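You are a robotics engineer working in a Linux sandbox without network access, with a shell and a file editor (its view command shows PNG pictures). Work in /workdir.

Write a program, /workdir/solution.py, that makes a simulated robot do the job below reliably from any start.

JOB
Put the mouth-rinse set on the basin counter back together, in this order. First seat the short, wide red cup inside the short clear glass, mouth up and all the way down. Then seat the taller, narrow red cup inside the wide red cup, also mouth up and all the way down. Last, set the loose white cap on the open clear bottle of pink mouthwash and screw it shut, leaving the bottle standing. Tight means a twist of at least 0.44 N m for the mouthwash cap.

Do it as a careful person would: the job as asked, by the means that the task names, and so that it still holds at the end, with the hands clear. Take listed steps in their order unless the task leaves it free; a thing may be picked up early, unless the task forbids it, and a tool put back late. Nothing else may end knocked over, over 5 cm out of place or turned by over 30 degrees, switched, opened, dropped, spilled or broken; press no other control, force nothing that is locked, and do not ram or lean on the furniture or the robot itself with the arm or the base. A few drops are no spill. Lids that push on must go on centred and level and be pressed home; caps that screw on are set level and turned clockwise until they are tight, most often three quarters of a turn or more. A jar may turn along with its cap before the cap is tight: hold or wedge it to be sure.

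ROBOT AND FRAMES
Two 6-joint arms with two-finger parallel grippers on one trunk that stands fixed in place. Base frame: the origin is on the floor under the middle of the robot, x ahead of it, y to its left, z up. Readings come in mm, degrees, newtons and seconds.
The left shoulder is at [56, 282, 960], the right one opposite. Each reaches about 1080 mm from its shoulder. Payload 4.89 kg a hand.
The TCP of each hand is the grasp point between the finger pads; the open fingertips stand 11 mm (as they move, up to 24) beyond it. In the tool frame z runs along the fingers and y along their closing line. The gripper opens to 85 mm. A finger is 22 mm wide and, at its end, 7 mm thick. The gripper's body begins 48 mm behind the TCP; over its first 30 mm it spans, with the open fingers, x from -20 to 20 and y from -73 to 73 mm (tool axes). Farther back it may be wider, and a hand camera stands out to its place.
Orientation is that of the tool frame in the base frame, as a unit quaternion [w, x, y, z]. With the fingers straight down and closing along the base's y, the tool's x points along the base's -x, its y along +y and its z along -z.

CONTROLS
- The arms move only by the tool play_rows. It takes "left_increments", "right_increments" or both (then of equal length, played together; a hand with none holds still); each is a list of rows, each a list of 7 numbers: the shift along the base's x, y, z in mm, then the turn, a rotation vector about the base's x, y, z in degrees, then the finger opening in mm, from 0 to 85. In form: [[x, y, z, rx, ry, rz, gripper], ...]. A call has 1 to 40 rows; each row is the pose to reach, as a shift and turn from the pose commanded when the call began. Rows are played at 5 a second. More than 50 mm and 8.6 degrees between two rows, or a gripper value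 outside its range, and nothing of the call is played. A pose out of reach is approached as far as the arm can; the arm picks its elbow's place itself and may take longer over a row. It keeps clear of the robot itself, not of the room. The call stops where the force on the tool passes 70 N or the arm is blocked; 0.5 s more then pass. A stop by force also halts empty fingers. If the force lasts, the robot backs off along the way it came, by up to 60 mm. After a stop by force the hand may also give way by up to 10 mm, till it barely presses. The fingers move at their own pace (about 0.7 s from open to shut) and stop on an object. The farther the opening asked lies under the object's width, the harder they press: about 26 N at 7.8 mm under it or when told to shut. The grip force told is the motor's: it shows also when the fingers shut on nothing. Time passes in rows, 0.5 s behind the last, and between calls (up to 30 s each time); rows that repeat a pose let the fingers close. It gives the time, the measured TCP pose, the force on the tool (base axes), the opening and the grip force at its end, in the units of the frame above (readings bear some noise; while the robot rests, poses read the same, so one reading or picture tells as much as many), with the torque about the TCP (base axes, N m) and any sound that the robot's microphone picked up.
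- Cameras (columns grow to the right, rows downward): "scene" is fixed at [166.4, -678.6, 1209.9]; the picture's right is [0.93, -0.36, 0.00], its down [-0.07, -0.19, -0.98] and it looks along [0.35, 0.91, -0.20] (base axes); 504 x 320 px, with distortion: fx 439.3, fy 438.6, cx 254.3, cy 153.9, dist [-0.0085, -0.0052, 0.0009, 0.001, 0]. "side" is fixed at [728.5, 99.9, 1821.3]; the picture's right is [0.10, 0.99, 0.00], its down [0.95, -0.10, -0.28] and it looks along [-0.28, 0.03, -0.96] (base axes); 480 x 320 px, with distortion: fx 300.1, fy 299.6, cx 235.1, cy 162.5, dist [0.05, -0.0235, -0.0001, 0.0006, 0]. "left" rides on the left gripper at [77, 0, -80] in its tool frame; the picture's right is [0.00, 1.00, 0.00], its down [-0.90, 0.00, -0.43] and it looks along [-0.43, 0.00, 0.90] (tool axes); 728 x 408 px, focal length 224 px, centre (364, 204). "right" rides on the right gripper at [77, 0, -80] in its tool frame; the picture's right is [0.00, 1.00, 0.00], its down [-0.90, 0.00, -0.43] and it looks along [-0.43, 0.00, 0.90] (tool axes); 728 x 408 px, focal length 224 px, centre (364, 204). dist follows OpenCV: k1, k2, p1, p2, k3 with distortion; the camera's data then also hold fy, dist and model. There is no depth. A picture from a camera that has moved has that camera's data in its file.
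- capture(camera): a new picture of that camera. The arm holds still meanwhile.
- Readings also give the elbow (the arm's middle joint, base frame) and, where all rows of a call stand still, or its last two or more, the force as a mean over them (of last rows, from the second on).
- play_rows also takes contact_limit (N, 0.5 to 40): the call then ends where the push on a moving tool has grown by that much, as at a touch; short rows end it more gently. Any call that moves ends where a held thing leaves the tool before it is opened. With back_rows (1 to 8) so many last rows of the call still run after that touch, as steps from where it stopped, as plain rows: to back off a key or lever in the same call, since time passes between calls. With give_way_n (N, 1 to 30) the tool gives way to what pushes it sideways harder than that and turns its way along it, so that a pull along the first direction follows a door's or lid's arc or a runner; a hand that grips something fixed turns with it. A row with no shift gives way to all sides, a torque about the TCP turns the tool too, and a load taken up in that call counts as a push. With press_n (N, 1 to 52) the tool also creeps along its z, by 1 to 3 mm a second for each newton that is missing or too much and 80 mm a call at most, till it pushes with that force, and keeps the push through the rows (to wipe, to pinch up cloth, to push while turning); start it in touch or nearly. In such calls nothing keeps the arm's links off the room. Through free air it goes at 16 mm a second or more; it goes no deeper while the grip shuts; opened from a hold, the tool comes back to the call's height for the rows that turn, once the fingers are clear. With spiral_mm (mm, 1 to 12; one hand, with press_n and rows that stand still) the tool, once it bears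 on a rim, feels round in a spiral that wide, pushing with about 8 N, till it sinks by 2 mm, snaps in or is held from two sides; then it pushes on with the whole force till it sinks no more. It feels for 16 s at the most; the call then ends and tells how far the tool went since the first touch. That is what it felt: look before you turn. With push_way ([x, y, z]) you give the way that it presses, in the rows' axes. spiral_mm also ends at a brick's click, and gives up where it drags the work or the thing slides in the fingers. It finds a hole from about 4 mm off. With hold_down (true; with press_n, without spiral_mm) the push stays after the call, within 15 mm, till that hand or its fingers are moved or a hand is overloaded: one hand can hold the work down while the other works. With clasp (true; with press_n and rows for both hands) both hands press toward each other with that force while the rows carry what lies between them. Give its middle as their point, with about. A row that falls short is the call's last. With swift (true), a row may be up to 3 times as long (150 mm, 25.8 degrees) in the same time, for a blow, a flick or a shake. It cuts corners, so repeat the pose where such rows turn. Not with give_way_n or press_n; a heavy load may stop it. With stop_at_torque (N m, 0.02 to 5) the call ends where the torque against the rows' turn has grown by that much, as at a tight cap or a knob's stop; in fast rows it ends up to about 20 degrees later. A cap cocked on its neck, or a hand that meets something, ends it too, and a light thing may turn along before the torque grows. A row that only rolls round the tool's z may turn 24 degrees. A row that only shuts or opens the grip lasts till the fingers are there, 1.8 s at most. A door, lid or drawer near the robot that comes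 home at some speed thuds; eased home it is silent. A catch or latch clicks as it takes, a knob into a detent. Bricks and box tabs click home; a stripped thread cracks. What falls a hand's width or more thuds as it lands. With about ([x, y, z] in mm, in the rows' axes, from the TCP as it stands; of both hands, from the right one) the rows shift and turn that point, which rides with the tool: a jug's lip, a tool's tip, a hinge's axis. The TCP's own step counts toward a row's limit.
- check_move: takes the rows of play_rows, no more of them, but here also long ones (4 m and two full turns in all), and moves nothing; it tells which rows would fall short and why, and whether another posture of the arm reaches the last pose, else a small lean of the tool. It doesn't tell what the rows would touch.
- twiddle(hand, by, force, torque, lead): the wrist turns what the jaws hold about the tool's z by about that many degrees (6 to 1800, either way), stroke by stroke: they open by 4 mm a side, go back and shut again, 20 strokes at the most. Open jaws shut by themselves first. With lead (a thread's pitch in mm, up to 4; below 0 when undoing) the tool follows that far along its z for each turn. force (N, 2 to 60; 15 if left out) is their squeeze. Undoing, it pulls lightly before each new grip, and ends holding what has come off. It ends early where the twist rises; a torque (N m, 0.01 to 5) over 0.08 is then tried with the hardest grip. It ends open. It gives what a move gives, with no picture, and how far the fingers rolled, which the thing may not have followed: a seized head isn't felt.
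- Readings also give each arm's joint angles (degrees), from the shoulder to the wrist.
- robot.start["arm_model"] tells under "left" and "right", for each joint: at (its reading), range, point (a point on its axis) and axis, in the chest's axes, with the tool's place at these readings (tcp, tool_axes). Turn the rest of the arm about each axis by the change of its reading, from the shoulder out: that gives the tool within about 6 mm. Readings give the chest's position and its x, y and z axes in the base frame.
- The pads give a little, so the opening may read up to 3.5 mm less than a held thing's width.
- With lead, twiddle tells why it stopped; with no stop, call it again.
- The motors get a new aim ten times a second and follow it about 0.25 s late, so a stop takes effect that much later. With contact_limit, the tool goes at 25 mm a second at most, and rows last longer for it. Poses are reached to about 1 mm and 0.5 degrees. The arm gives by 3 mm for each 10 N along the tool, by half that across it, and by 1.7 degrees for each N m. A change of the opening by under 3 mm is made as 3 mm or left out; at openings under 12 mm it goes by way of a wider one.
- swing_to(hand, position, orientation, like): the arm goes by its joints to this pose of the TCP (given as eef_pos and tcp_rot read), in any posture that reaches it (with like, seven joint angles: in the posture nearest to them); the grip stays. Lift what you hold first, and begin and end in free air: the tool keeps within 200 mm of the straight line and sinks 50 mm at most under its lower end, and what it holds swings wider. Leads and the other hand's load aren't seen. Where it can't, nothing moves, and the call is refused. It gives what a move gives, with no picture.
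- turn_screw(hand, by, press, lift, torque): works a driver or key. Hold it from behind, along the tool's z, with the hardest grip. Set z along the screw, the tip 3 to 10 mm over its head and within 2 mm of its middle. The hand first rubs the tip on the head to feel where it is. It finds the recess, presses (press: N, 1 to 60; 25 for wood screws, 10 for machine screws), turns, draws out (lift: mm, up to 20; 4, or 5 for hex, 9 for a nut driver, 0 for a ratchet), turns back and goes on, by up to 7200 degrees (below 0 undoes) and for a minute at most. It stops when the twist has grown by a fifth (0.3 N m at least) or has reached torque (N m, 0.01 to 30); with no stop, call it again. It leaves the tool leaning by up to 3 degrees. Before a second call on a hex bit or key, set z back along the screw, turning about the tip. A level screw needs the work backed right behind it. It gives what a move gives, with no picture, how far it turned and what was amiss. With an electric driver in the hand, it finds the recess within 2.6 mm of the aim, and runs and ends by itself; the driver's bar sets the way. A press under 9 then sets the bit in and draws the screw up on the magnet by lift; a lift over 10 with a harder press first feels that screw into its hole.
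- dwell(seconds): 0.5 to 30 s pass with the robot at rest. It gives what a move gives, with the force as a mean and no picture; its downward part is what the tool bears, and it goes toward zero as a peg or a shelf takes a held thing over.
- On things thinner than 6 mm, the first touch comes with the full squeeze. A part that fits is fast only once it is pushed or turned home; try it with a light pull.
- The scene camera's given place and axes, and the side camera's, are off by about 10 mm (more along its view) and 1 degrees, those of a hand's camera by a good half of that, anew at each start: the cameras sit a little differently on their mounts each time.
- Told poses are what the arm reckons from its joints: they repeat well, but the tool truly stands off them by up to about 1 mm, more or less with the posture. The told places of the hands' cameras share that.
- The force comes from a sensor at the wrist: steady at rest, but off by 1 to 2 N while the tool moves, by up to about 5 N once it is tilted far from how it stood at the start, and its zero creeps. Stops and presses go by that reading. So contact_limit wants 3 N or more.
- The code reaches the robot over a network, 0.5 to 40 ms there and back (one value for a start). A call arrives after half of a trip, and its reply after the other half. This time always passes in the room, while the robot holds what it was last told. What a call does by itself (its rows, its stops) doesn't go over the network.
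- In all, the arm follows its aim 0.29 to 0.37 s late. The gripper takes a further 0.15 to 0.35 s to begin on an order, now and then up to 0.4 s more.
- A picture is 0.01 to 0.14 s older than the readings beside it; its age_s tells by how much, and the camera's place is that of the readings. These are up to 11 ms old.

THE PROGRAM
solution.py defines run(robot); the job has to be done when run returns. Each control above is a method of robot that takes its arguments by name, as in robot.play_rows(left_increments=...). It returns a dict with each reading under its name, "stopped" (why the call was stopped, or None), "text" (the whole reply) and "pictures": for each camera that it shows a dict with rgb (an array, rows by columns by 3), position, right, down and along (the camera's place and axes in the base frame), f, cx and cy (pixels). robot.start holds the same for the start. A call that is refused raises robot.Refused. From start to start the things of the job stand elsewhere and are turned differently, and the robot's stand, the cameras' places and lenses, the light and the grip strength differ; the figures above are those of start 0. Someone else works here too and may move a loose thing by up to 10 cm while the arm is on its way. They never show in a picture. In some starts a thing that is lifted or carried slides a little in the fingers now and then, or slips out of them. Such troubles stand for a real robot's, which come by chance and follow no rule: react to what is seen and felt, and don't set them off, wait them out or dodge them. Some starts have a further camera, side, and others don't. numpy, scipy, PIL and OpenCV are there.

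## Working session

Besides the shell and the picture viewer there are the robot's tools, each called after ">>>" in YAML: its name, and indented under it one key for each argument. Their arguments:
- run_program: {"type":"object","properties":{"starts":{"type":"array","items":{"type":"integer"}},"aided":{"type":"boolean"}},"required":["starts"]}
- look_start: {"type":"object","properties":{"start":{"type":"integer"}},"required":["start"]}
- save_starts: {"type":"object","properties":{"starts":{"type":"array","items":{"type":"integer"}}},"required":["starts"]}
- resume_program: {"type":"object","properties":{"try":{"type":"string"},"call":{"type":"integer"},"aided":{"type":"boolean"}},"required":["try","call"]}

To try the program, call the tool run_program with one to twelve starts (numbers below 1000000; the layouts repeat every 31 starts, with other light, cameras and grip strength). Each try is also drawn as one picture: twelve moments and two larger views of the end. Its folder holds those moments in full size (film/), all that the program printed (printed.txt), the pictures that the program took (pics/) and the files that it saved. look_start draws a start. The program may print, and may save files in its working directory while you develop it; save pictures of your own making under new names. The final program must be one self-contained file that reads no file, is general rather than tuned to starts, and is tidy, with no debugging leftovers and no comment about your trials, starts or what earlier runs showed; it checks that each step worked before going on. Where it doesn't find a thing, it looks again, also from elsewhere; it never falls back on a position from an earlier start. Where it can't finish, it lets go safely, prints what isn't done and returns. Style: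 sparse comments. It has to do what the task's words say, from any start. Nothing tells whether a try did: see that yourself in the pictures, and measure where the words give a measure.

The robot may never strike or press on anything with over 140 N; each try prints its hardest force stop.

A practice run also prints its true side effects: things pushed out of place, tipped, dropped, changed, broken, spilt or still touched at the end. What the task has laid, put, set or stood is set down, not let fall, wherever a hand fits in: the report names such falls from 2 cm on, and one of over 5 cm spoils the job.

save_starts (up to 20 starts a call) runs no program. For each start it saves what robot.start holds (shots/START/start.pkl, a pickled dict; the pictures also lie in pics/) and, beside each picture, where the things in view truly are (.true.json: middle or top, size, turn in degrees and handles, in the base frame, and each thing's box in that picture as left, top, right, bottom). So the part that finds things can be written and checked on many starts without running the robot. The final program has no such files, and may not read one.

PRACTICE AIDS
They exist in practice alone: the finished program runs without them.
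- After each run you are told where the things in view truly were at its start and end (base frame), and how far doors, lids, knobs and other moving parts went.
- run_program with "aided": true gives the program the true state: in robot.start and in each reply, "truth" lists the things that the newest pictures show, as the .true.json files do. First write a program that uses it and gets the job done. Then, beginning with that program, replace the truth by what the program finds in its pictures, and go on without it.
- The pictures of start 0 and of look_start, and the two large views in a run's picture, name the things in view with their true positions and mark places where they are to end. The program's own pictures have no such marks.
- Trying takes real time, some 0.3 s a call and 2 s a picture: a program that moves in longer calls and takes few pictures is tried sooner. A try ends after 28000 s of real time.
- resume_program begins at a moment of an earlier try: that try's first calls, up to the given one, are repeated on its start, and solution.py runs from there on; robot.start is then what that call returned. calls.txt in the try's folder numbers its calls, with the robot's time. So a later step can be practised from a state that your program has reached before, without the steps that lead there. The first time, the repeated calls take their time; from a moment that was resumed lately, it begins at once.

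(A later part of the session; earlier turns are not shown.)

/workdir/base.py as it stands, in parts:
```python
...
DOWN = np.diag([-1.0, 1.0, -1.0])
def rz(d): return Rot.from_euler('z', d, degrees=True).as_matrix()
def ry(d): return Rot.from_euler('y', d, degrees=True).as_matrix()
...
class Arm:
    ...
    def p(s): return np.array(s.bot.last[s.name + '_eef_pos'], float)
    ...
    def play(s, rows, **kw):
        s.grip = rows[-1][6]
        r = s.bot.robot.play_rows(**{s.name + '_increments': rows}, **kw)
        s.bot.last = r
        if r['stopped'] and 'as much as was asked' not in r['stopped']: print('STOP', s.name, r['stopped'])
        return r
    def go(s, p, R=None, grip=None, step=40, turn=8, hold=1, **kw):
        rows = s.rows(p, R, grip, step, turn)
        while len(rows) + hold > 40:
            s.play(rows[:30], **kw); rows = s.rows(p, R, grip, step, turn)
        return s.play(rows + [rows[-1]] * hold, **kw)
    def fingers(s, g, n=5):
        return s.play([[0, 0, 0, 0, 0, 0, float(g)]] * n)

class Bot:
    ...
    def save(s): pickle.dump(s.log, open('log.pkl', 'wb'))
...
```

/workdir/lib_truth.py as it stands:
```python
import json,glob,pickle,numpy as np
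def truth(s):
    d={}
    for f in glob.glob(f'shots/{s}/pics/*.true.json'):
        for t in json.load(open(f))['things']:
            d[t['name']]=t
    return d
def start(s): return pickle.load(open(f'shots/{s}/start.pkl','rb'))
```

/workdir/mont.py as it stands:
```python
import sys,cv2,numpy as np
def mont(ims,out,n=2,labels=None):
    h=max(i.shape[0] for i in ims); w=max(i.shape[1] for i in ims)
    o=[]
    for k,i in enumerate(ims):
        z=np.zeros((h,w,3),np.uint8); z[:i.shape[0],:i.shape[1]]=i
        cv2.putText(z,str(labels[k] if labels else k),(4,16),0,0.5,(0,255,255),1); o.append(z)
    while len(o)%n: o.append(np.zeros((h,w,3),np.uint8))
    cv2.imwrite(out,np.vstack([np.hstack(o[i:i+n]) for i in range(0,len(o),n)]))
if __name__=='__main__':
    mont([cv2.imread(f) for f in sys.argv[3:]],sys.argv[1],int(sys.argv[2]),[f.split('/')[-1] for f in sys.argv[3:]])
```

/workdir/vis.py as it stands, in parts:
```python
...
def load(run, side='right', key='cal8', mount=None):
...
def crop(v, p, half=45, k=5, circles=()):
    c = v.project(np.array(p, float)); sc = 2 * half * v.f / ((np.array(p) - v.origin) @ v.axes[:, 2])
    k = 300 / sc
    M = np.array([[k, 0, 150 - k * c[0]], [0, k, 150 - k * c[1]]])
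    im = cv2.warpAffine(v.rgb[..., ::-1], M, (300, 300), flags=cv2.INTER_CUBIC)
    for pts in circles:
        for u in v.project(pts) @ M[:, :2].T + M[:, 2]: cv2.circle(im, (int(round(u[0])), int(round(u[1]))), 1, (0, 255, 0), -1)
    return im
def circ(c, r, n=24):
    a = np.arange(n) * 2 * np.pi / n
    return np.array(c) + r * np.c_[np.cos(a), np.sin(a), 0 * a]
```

View /workdir/v/a.png

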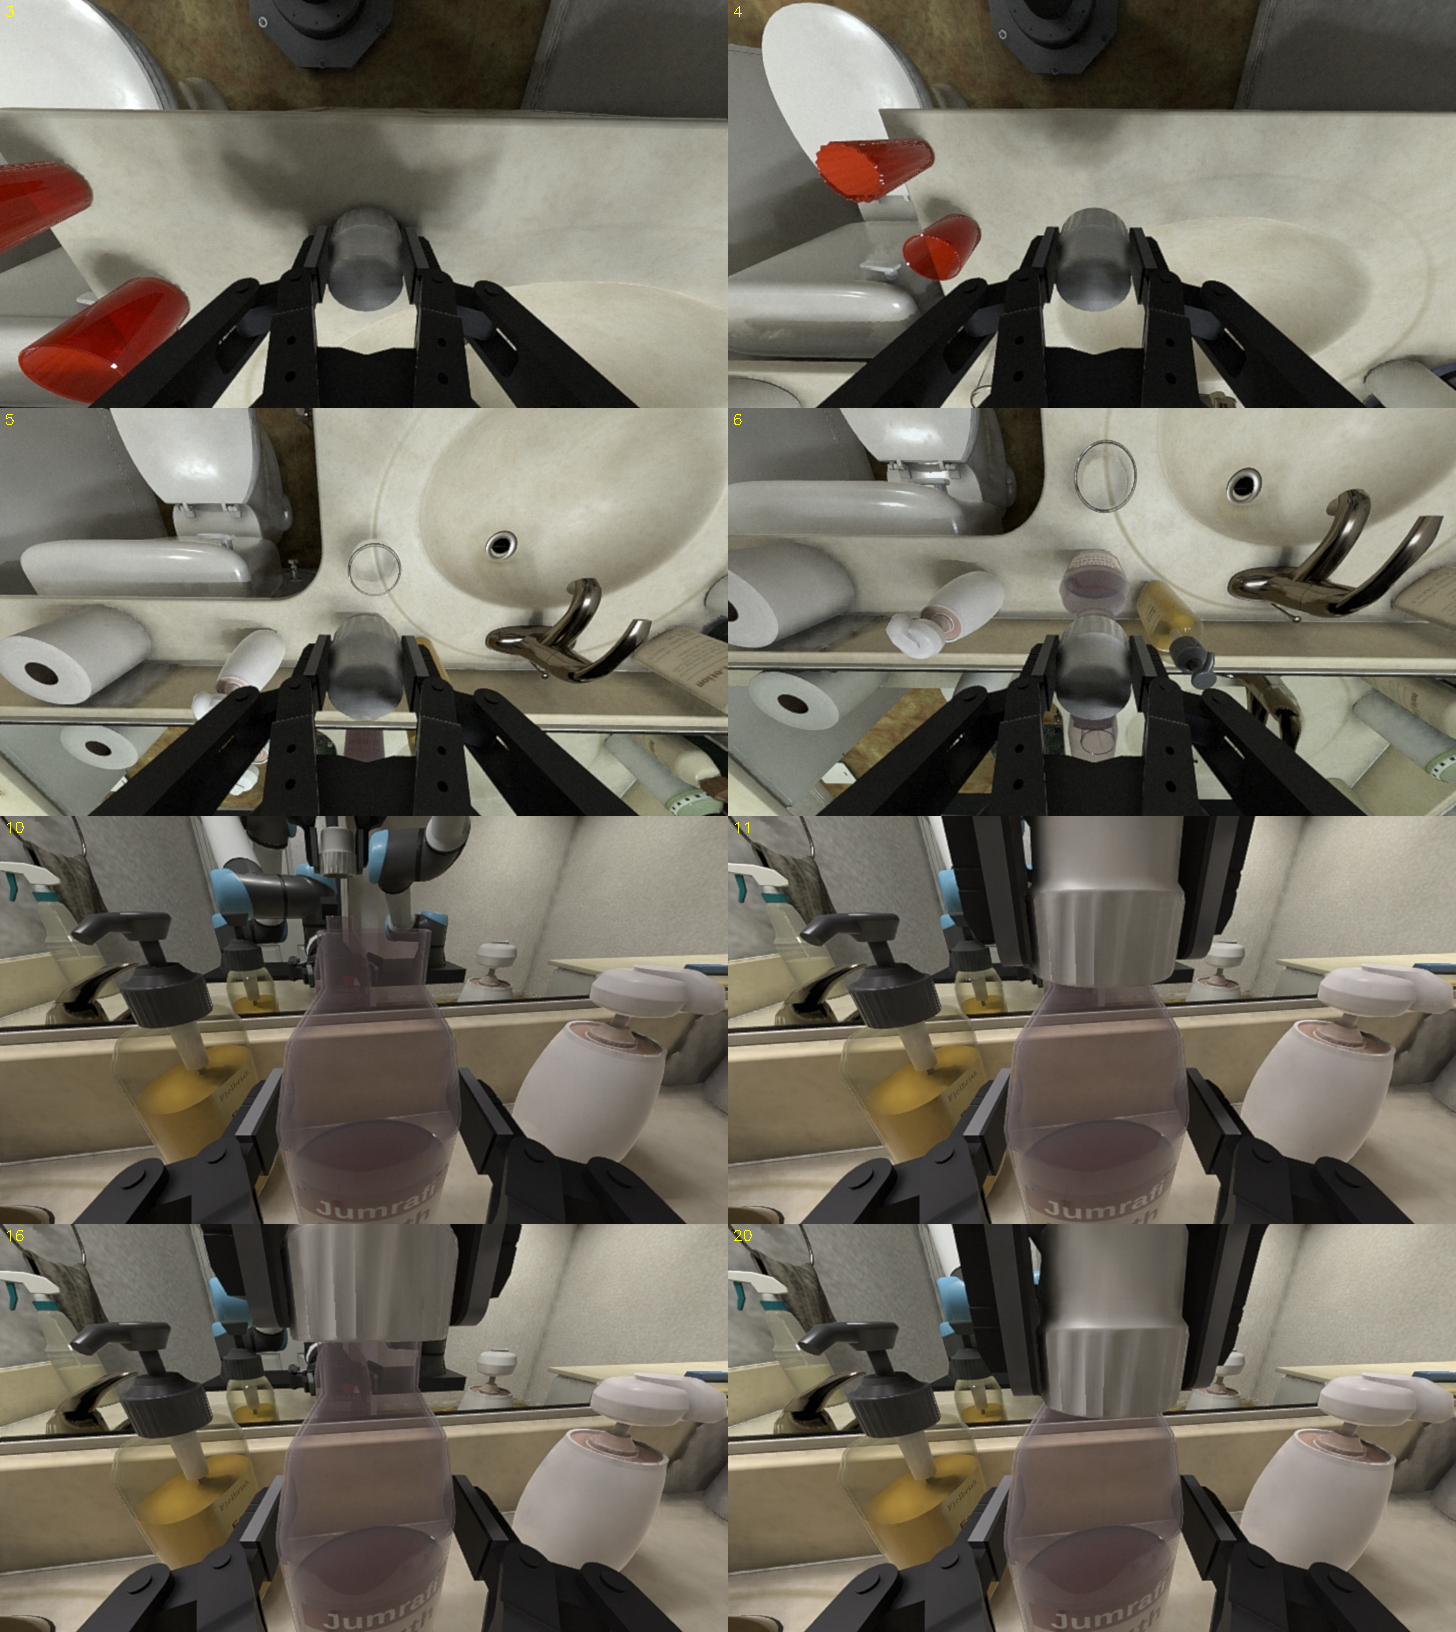

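```bash
cd /workdir && python3 - <<'EOF'
from lib_truth import *
import numpy as np
for s in range(20):
    T=truth(s); b=T['mouthwash bottle']['centre']; g=T.get('short glass',{}).get('centre')
    print(s,b[:2],'dR %.0f dL %.0f'%(np.hypot(b[0]-60,b[1]+420),np.hypot(b[0]-60,b[1]-420)),g and g[:2],[T.get(n,{}).get('centre',[0,0])[:2] for n in ('wide rinse cup','tall rinse cup','mouthwash cap')])
EOF
cat > e10.py <<'EOF'
def run(robot):
    b = Bot(robot); b.last = robot.dwell(seconds=0.5); A = b.right; B = b.left; A.grip = 0
    T = {}
    def cap(cam, tag):
        r = b.cap(cam, tag); T.update({t['name']: t for t in r['truth']})
    def st(tag):
        T.update({t['name']: t for t in b.last['truth']})
        c, o = T['mouthwash cap'], T['mouthwash bottle']
        print(tag, A.p, 'F', b.last['right_wrist_force'], 'T', b.last['right_torque'], 'op', b.last['right_opening'], b.last['left_opening'], c['centre'], c['tilt'], c['yaw'], o['centre'], o['tilt'], o['yaw'], (b.last['stopped'] or '')[:40])
    H = rz(-8) @ ry(-90) @ rz(180) @ DOWN
    t = np.array([780., 21]); p = np.array([t[0], t[1], 950.])
    B.go(p - H[:, 2] * 130 + [0, 0, 60], H); cap('left', 'h')
    for d in [(2, 0), (-2, 0), (-3, 0), (-4, 0), (-5, 0), (0, 2), (0, -2), (0, -3), (0, -4), (0, 0)]:
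        A.go([t[0] + d[0], t[1] + d[1], 1053], DOWN, step=10)
        A.go([t[0] + d[0], t[1] + d[1], 1028], DOWN, step=1.5, contact_limit=4); st(d)
        if d != (0, 0): A.go([A.p[0], A.p[1], 1053], DOWN, step=10)
    B.go(p - H[:, 2] * 90, H)
    B.go(p + H[:, 2] * 3, H, step=10, contact_limit=4); B.fingers(0); st('hold'); cap('left', 'h')
    for k in range(7):
        A.play([[0, 0, 0, 0, 0, -8.0 * i, 0] for i in range(1, 11)], press_n=6, stop_at_torque=0.5); st('turn')
        if b.last['stopped']: break
        A.fingers(55); A.go(A.p, DOWN, turn=8); A.fingers(0); st('regrip')
    for k in range(6):
        A.play([[0, 0, 0, 0, 0, -1.0 * i, 0] for i in (1, 2, 3, 3, 3)]); st('more')
    cap('left', 'h')
    b.save()
EOF
cat base.py e10.py > solution.py
```

```text
0 [780.0, 21.0] dR 844 dL 823 [669.0, 32.0] [[457.0, 0.0], [370.0, -20.0], [400.0, 150.0]]
1 [780.0, -153.0] dR 768 dL 920 [676.0, -64.0] [[389.0, -46.0], [516.0, -37.0], [400.0, 50.0]]
2 [830.0, -162.0] dR 812 dL 965 None [[455.0, -69.0], [628.0, -46.0], [450.0, 50.0]]
3 [748.0, -20.0] dR 796 dL 817 [473.0, 73.0] [[374.0, 29.0], [441.0, -25.0], [400.0, 150.0]]
4 [780.0, -28.0] dR 820 dL 848 [596.0, -64.0] [[442.0, -38.0], [355.0, -52.0], [400.0, 100.0]]
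5 [726.0, -120.0] dR 730 dL 857 [614.0, -86.0] [[420.0, -46.0], [492.0, -111.0], [400.0, 50.0]]
6 [780.0, 11.0] dR 839 dL 828 [644.0, -4.0] [[460.0, 45.0], [712.0, 91.0], [400.0, 150.0]]
7 [780.0, 27.0] dR 847 dL 820 None [[403.0, 9.0], [611.0, 17.0], [400.0, 150.0]]
8 [780.0, -166.0] dR 763 dL 928 None [[397.0, -29.0], [524.0, -68.0], [400.0, 50.0]]
9 [780.0, -30.0] dR 819 dL 849 [694.0, -13.0] [[415.0, -10.0], [550.0, -25.0], [400.0, 100.0]]
10 [728.0, -20.0] dR 779 dL 800 [640.0, -12.0] [[366.0, 15.0], [556.0, -7.0], [400.0, 150.0]]
11 [730.0, -110.0] dR 738 dL 854 [647.0, -65.0] [[306.0, 26.0], [496.0, -38.0], [350.0, 100.0]]
12 [730.0, -26.0] dR 777 dL 805 None [[419.0, 31.0], [420.0, -61.0], [0, 0]]
13 [780.0, -28.0] dR 820 dL 848 [592.0, 13.0] [[497.0, 22.0], [629.0, -71.0], [0, 0]]
14 [830.0, -27.0] dR 864 dL 890 [636.0, -58.0] [[408.0, -39.0], [756.0, -55.0], [450.0, 100.0]]
15 [780.0, -109.0] dR 784 dL 893 [675.0, -48.0] [[406.0, -28.0], [539.0, -18.0], [400.0, 100.0]]
16 [730.0, -97.0] dR 744 dL 846 [565.0, -43.0] [[313.0, -69.0], [454.0, -26.0], [350.0, 100.0]]
17 [722.0, -20.0] dR 773 dL 795 [631.0, 21.0] [[365.0, -1.0], [488.0, 48.0], [400.0, 150.0]]
18 [736.0, -70.0] dR 761 dL 835 [628.0, -25.0] [[370.0, 2.0], [510.0, 10.0], [400.0, 100.0]]
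19 [830.0, -119.0] dR 827 dL 940 [535.0, 27.0] [[445.0, -45.0], [753.0, -55.0], [450.0, 100.0]]
```

>>> resume_program:
  try: "runs/011_start0"
  call: 21
  aided: true

```text
start 0: the program ran to its end; ended at 133 s after 60 calls; force stops 0; side effects: mouthwash/cap tipped; mouthwash is still touched; picture: runs/012_start0/film.png
truly, at the start (base frame, mm): wide rinse cup middle [457.0, 0.0, 849.0], turned -113.0 degrees; cup glass top [669.0, 32.0, 829.0], turned -151.0 degrees; tall rinse cup middle [370.0, -20.0, 858.0], turned 135.0 degrees; rinse cup top [457.0, 0.0, 828.0], turned -113.0 degrees; mouthwash bottle middle [780.0, 21.0, 922.0], turned -90.0 degrees; foam soap pump middle [823.0, -165.0, 980.0], slid to -0.0 (shut 0.0, open 7.0); foam soap pump collar middle [826.0, -162.0, 949.0], turned -90.0 degrees; short glass middle [669.0, 32.0, 857.0], turned -151.0 degrees; mouthwash cap middle [400.0, 150.0, 844.0], turned -90.0 degrees; foam soap dispenser middle [826.0, -162.0, 883.0], turned -90.0 degrees; sprayer head middle [417.0, 671.0, 1083.0], turned -128.0 degrees; faucet lever middle [790.0, 325.0, 928.0], turned to -0.0 degrees (shut 0.0, open 28.0); face wash pump middle [833.0, 120.0, 1021.0], slid to -0.0 (shut 0.0, open 8.0); face wash pump collar middle [837.0, 119.0, 989.0], turned -18.0 degrees; bathroom cleaner trigger middle [434.0, 691.0, 1075.0], turned to -0.0 degrees (shut 0.0, open 20.0)
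truly, at the end (base frame, mm): wide rinse cup middle [457.0, 0.0, 849.0], turned -113.0 degrees; cup glass top [669.0, 32.0, 829.0], turned -151.0 degrees; tall rinse cup middle [370.0, -20.0, 858.0], turned 135.0 degrees; rinse cup top [457.0, 0.0, 828.0], turned -113.0 degrees; mouthwash bottle middle [841.0, 23.0, 923.0], turned -164.0 degrees; face wash pump collar middle [837.0, 119.0, 989.0], turned -18.0 degrees; face wash pump middle [833.0, 120.0, 1021.0], slid to -0.0 (shut 0.0, open 8.0); face wash bottle middle [837.0, 119.0, 905.0], turned -18.0 degrees; mouthwash cap middle [717.0, 108.0, 844.0], turned 21.0 degrees; short glass middle [669.0, 32.0, 857.0], turned -151.0 degrees; foam soap pump collar middle [826.0, -162.0, 949.0], turned -90.0 degrees; foam soap pump middle [823.0, -165.0, 980.0], slid to -0.0 (shut 0.0, open 7.0); foam soap dispenser middle [826.0, -162.0, 883.0], turned -90.0 degrees; faucet lever middle [790.0, 325.0, 928.0], turned to -0.0 degrees (shut 0.0, open 28.0); drain lift rod middle [848.0, 325.0, 863.0], slid to -0.0 (shut 0.0, open 22.0)
truly, parts that move: foam soap pump slides from 0 (shut) to 7 (open) mm: -0 at the start, -0 to -0 on the way, -0 at the end; faucet lever turns from 0 (shut) to 28 (open) degrees: -0 at the start, -0 to -0 on the way, -0 at the end; face wash pump slides from 0 (shut) to 8 (open) mm: -0 at the start, -0 to -0 on the way, -0 at the end; bathroom cleaner trigger turns from 0 (shut) to 20 (open) degrees: -0 at the start, -0 to -0 on the way, -0 at the end; hand soap pump slides from 0 (shut) to 14 (open) mm: -0 at the start, -0 to -0 on the way, -0 at the end; faucet temperature swivel turns from -45 (shut) to 45 (open) degrees: -0 at the start, -0 to -0 on the way, -0 at the end; lotion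 pump slides from 0 (shut) to 8 (open) mm: -0 at the start, -0 to -0 on the way, -0 at the end; drain lift rod slides from 0 (shut) to 22 (open) mm: -0 at the start, -0 to -0 on the way, -0 at the end
20.9 1047.9] F [1.0, -0.8, 0.4] T [-0.09, -0.05, 0.01] op 41.9 72.3 [781.0, 21.0, 1041.0] 1 -90.0 [791.0, 20.0, 923.0] 0 -115.0 
turn [ 780.1   21.9 1047.7] F [0.6, 1.4, 6.6] T [-0.11, -0.08, 0.06] op 41.9 72.0 [780.0, 22.0, 1041.0] 1 -170.0 [792.0, 20.0, 923.0] 1 -116.0 
regrip [ 779.8   21.4 1044.2] F [-0.5, 0.9, 0.1] T [-0.1, -0.06, 0.01] op 41.6 71.5 [782.0, 22.0, 1024.0] 36 -158.0 [793.0, 20.0, 923.0] 1 -117.0 
turn [ 783.8   23.7 1050. ] F [11.6, 8.0, 6.8] T [0.2, -0.62, 0.2] op 41.3 58.9 [785.0, 21.0, 1031.0] 9 121.0 [798.0, 16.0, 925.0] 6 -140.0 
STOP right stopped in row 7 (left hand): the held thing left the tool; the commanded pose is now the measured one
regrip [ 780.3   21.1 1043.8] F [0.0, 0.1, -0.2] T [-0.03, -0.02, 0.0] op 0.0 14.4 [717.0, 108.0, 844.0] 99 21.0 [841.0, 23.0, 923.0] 2 -161.0 
turn [ 779.8   20.8 1019.2] F [0.0, -0.4, -0.2] T [0.04, 0.01, 0.02] op 0.0 14.1 [717.0, 108.0, 844.0] 99 21.0 [841.0, 23.0, 923.0] 2 -161.0 
regrip [ 780.2   20.7 1019.4] F [0.0, 0.2, -1.0] T [-0.05, -0.01, 0.02] op 0.0 14.1 [717.0, 108.0, 844.0] 99 21.0 [841.0, 23.0, 923.0] 2 -161.0 
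turn [780.2  20.6 994.4] F [0.2, 0.2, 0.3] T [-0.06, 0.04, 0.01] op 0.0 14.1 [717.0, 108.0, 844.0] 99 21.0 [841.0, 23.0, 923.0] 2 -161.0 
regrip [779.4  20.9 994.5] F [0.1, -0.4, 0.0] T [0.04, 0.02, 0.01] op 0.0 13.6 [717.0, 108.0, 844.0] 99 21.0 [839.0, 22.0, 925.0] 6 -161.0 
STOP right stopped in row 10 (left hand): the held thing left the tool; the commanded pose is now the measured one
turn [779.4  20.3 985.5] F [-0.1, 0.5, 1.3] T [-0.07, 0.13, 0.0] op 0.0 0.0 [717.0, 108.0, 844.0] 99 21.0 [841.0, 23.0, 923.0] 0 -165.0 stopped in row 10 (left hand): the held 
more [779.4  20.2 985.3] F [0.4, 0.1, -0.3] T [-0.03, 0.08, 0.0] op 0.0 0.0 [717.0, 108.0, 844.0] 99 21.0 [841.0, 24.0, 923.0] 0 -164.0 
more [779.3  20.2 985.4] F [0.1, 0.0, -0.7] T [-0.01, 0.01, 0.01] op 0.0 0.0 [717.0, 108.0, 844.0] 99 21.0 [841.0, 23.0, 923.0] 0 -164.0 
more [779.3  20.3 985.5] F [0.0, 0.6, 0.1] T [-0.1, 0.02, 0.01] op 0.0 0.0 [717.0, 108.0, 844.0] 99 21.0 [841.0, 23.0, 923.0] 0 -164.0 
more [779.2  20.3 985.5] F [0.3, 0.7, -0.9] T [-0.09, 0.05, 0.02] op 0.0 0.0 [717.0, 108.0, 844.0] 99 21.0 [841.0, 23.0, 923.0] 0 -164.0 
more [779.2  20.3 985.6] F [-0.1, 0.6, 0.4] T [-0.1, 0.0, 0.0] op 0.0 0.0 [717.0, 108.0, 844.0] 99 21.0 [841.0, 23.0, 923.0] 0 -164.0 
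more [779.8  20.1 985.3] F [-0.4, 0.3, -0.3] T [-0.05, -0.05, 0.01] op 0.0 0.0 [717.0, 108.0, 844.0] 99 21.0 [841.0, 23.0, 923.0] 0 -164.0
```

```bash
cd /workdir && head -12 runs/012_start0/printed.txt
```

```text
(2, 0) [ 781.9   21.1 1037.5] F [0.1, 0.4, 1.4] T [-0.2, 0.04, 0.01] op 41.9 85.1 [782.0, 21.0, 1031.0] 1 -90.0 [781.0, 22.0, 923.0] 1 -90.0 stopped in row 13 (right hand): the forc
(-2, 0) [ 777.8   20.8 1047.8] F [-0.4, 0.4, 0.0] T [-0.08, -0.06, 0.01] op 41.9 85.1 [778.0, 21.0, 1041.0] 0 -90.0 [779.0, 27.0, 922.0] 0 -90.0 stopped in row 8 (right hand): the force
(-3, 0) [ 777.5   21.4 1047.7] F [0.2, -0.2, 1.1] T [-0.02, 0.05, 0.01] op 41.9 85.1 [777.0, 22.0, 1041.0] 1 -90.0 [779.0, 27.0, 922.0] 0 -90.0 stopped in row 6 (right hand): the force
(-4, 0) [ 775.9   20.7 1047.6] F [0.3, 0.2, 0.6] T [-0.07, 0.04, 0.03] op 41.9 85.1 [776.0, 21.0, 1041.0] 1 -90.0 [779.0, 27.0, 922.0] 0 -90.0 stopped in row 7 (right hand): the force
(-5, 0) [ 775.    21.1 1047.8] F [0.0, 0.1, 0.5] T [-0.06, -0.02, 0.03] op 41.9 85.1 [775.0, 21.0, 1041.0] 1 -90.0 [779.0, 27.0, 922.0] 0 -90.0 stopped in row 7 (right hand): the force
(0, 2) [ 780.4   23.3 1047.7] F [-0.7, -0.5, 0.6] T [0.04, -0.11, 0.02] op 41.9 85.1 [781.0, 23.0, 1041.0] 0 -90.0 [779.0, 27.0, 922.0] 0 -90.0 stopped in row 7 (right hand): the force
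(0, -2) [ 780.    18.8 1047.6] F [-0.1, -0.3, 0.7] T [0.02, -0.03, 0.02] op 41.9 85.1 [780.0, 19.0, 1041.0] 0 -90.0 [779.0, 27.0, 922.0] 0 -90.0 stopped in row 7 (right hand): the force
(0, -3) [ 780.    18.3 1047.7] F [-0.2, -0.1, 0.1] T [-0.02, 0.0, 0.01] op 41.9 85.1 [780.0, 19.0, 1041.0] 0 -90.0 [779.0, 27.0, 922.0] 0 -90.0 stopped in row 7 (right hand): the force
(0, -4) [ 780.4   17.1 1047.6] F [-0.1, 0.0, 1.0] T [-0.04, 0.0, 0.02] op 41.9 85.1 [781.0, 17.0, 1041.0] 0 -90.0 [779.0, 27.0, 922.0] 0 -90.0 stopped in row 7 (right hand): the force
(0, 0) [ 779.7   21.1 1047.7] F [0.6, 0.3, 0.8] T [-0.02, 0.07, 0.02] op 41.9 85.1 [780.0, 21.0, 1041.0] 1 -90.0 [779.0, 27.0, 922.0] 0 -90.0 stopped in row 7 (right hand): the force
hold [ 780.4   20.9 1047.9] F [1.0, -0.8, 0.4] T [-0.09, -0.05, 0.01] op 41.9 72.3 [781.0, 21.0, 1041.0] 1 -90.0 [791.0, 20.0, 923.0] 0 -115.0 
turn [ 780.1   21.9 1047.7] F [0.6, 1.4, 6.6] T [-0.11, -0.08, 0.06] op 41.9 72.0 [780.0, 22.0, 1041.0] 1 -170.0 [792.0, 20.0, 923.0] 1 -116.0 
```

```bash
cd /workdir && cat > t4.py <<'EOF'
from vis import *
from mont import mont
import copy
ims=[]
for s in (2,6,10,17):
    V=load(f'009_start{s}',key='all')
    c=[v.truth['mouthwash bottle']['centre'] for v in V if 'mouthwash bottle' in v.truth][0]
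    for i in (2,8,9,10,11):
        v=V[i]
        ims.append(crop(v,[c[0],c[1],1000],half=55))
    for i in (2,8,9,10,11):
        v=copy.copy(V[i]); im=cv2.GaussianBlur(v.rgb.astype(np.float32),(0,0),0.8)+10; lg=np.log(im)
        m=0.5*lg[...,0]+0.5*lg[...,2]-lg[...,1]; m-=np.median(m)
        v.rgb=cv2.cvtColor(np.clip(100+m*1200,0,255).astype(np.uint8),cv2.COLOR_GRAY2BGR)
        ims.append(crop(v,[c[0],c[1],1000],half=55,circles=[circ([c[0],c[1],1019],16,12)]))
mont([cv2.resize(i,(240,240)) for i in ims],'v/a.png',5)
EOF
python3 t4.py
```

```text
(no output)
```

View /workdir/v/a.png

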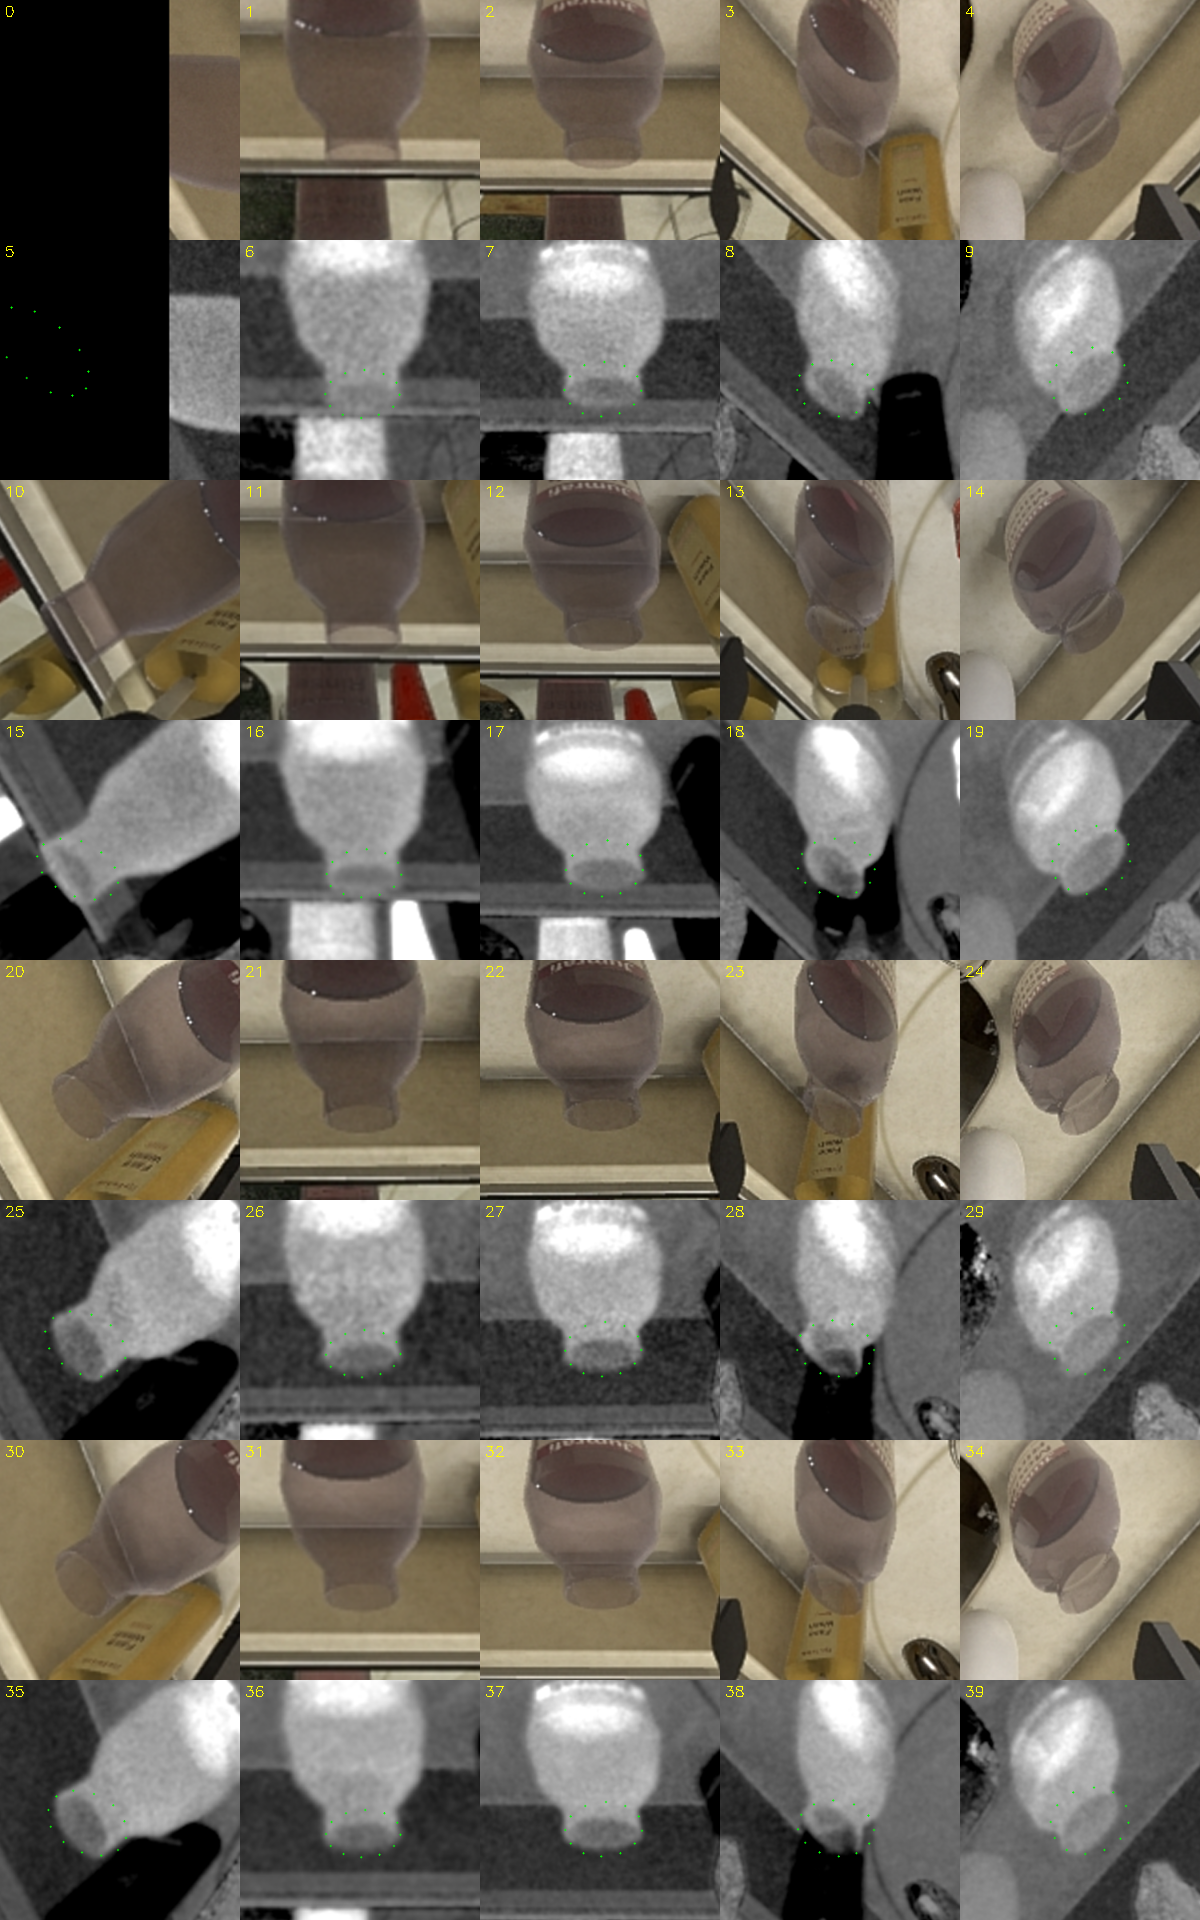

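```bash
cd /workdir && cat > e11.py <<'EOF'
CAM = np.array([77., 0, -80]); ALONG = np.array([-0.4305, 0, 0.9026])
def aim(P, dist, yaw, tilt):
    R = rz(yaw) @ ry(tilt) @ DOWN
    return np.array(P) - dist * R @ ALONG - R @ CAM, R
def O(yaw, t): return rz(yaw) @ ry(t) @ DOWN
def run(robot):
    b = Bot(robot); A = b.right; B = b.left
    B.go([420, 450, 1250], DOWN)
    T = {}
    def cap(tag):
        r = b.cap('right', tag)
        T.update({t['name']: t for t in r['truth']})
    def st(tag, n='mouthwash cap'):
        T.update({t['name']: t for t in b.last['truth']}); c = T[n]
        print(tag, A.p, 'op', b.last['right_opening'], c['centre'], c['tilt'], c['yaw'], (b.last['stopped'] or '')[:40])
    def views(tag, c):
        for d, yaw, t in [(260, 0, 15), (240, 50, -5), (240, -40, -5), (170, 0, 20)]:
            A.go(*aim(c, d, yaw, t), grip=66); cap(tag)
    for P, d, yaw, tilt in [((560, 20, 824), 400, 0, 0), ((540, 20, 824), 350, 40, 25), ((560, 20, 824), 380, 85, 5), ((620, 20, 824), 420, 40, -20),
                            ((600, 20, 824), 370, 0, 30), ((620, 20, 824), 420, -40, -20), ((560, 0, 824), 380, -85, 5), ((500, 0, 824), 350, -40, 25)]:
        A.go(*aim(P, d, yaw, tilt)); cap('cal')
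    g = T['short glass']['centre']
    for n, top, w in [('wide rinse cup', 874, 31), ('tall rinse cup', 892, 19)]:
        R = O(0, -15)
        for k in range(4):
            c = np.array(T[n]['centre']); A.go([c[0], c[1], 1000] if k == 0 else [c[0] - 10, c[1], top + 50], R, grip=0, hold=3); cap(n)
        c = np.array(T[n]['centre'])
        A.go([c[0] - 3, c[1], top + 6], R, step=5, contact_limit=4); cap(n); st('in', n)
        A.fingers(w); cap(n); st('open', n)
        A.go([c[0] - 3, c[1], 985], R, step=20); cap(n); st('up', n)
        A.go([g[0], g[1] - 60, 985], DOWN, step=20); cap(n); st('vert', n)
        A.go([g[0], g[1], 985], DOWN, step=20); cap(n)
        A.go([g[0], g[1], top + 35], DOWN, step=15)
        A.go([g[0], g[1], top], DOWN, step=2, contact_limit=4); cap(n); st('seat', n)
        A.fingers(0); A.go([g[0], g[1], 985], DOWN, step=20); cap(n); st('end', n)
    n = 'mouthwash cap'
    c = np.array(T[n]['centre']); home = c.copy()
    A.go([c[0], c[1], 1000], O(40, -30), grip=66); cap('cap'); c = np.array(T[n]['centre'])
    for tag in ('lying', 'inverted'):
        R = O(40, -30); p = np.array([c[0], c[1], 850.])
        A.go(p - 60 * R[:, 2], R, grip=66); cap('pre'); A.go(p, R, step=5, contact_limit=5); A.fingers(0); st('grip'); cap('grip')
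        A.go(p + [0, 0, 30], R); R = O(40, 60); A.go([home[0], home[1], 880], R); st('turned'); cap('turned')
        A.go([home[0], home[1], 838], R, step=2, contact_limit=4); st('down'); A.fingers(66); st('open')
        A.go(A.p + [0, 0, 90], R); st('clear')
        c = np.array(T[n]['centre']); views(tag, c); st(tag); c = np.array(T[n]['centre'])
    R = O(40, 0); A.go([c[0], c[1], 930], R); A.go([c[0], c[1], 851], R, step=5, contact_limit=5); A.fingers(0); cap('grip')
    A.go([c[0], c[1], 900], R); A.go([home[0] + 90, home[1] + 70, 880], R); A.fingers(66); A.go(A.p + [0, 0, 120], R, hold=10); cap('basin')
    c = np.array([home[0] + 230, home[1] + 170, 710])
    for d, yaw, t in [(420, 0, 0), (380, 45, -5), (380, 85, 0), (340, 45, 5)]:
        A.go(*aim(c, d, yaw, t), grip=66); cap('basin'); st('basin')
    b.save()
EOF
cat base.py e11.py > solution.py
```

```text
(no output)
```

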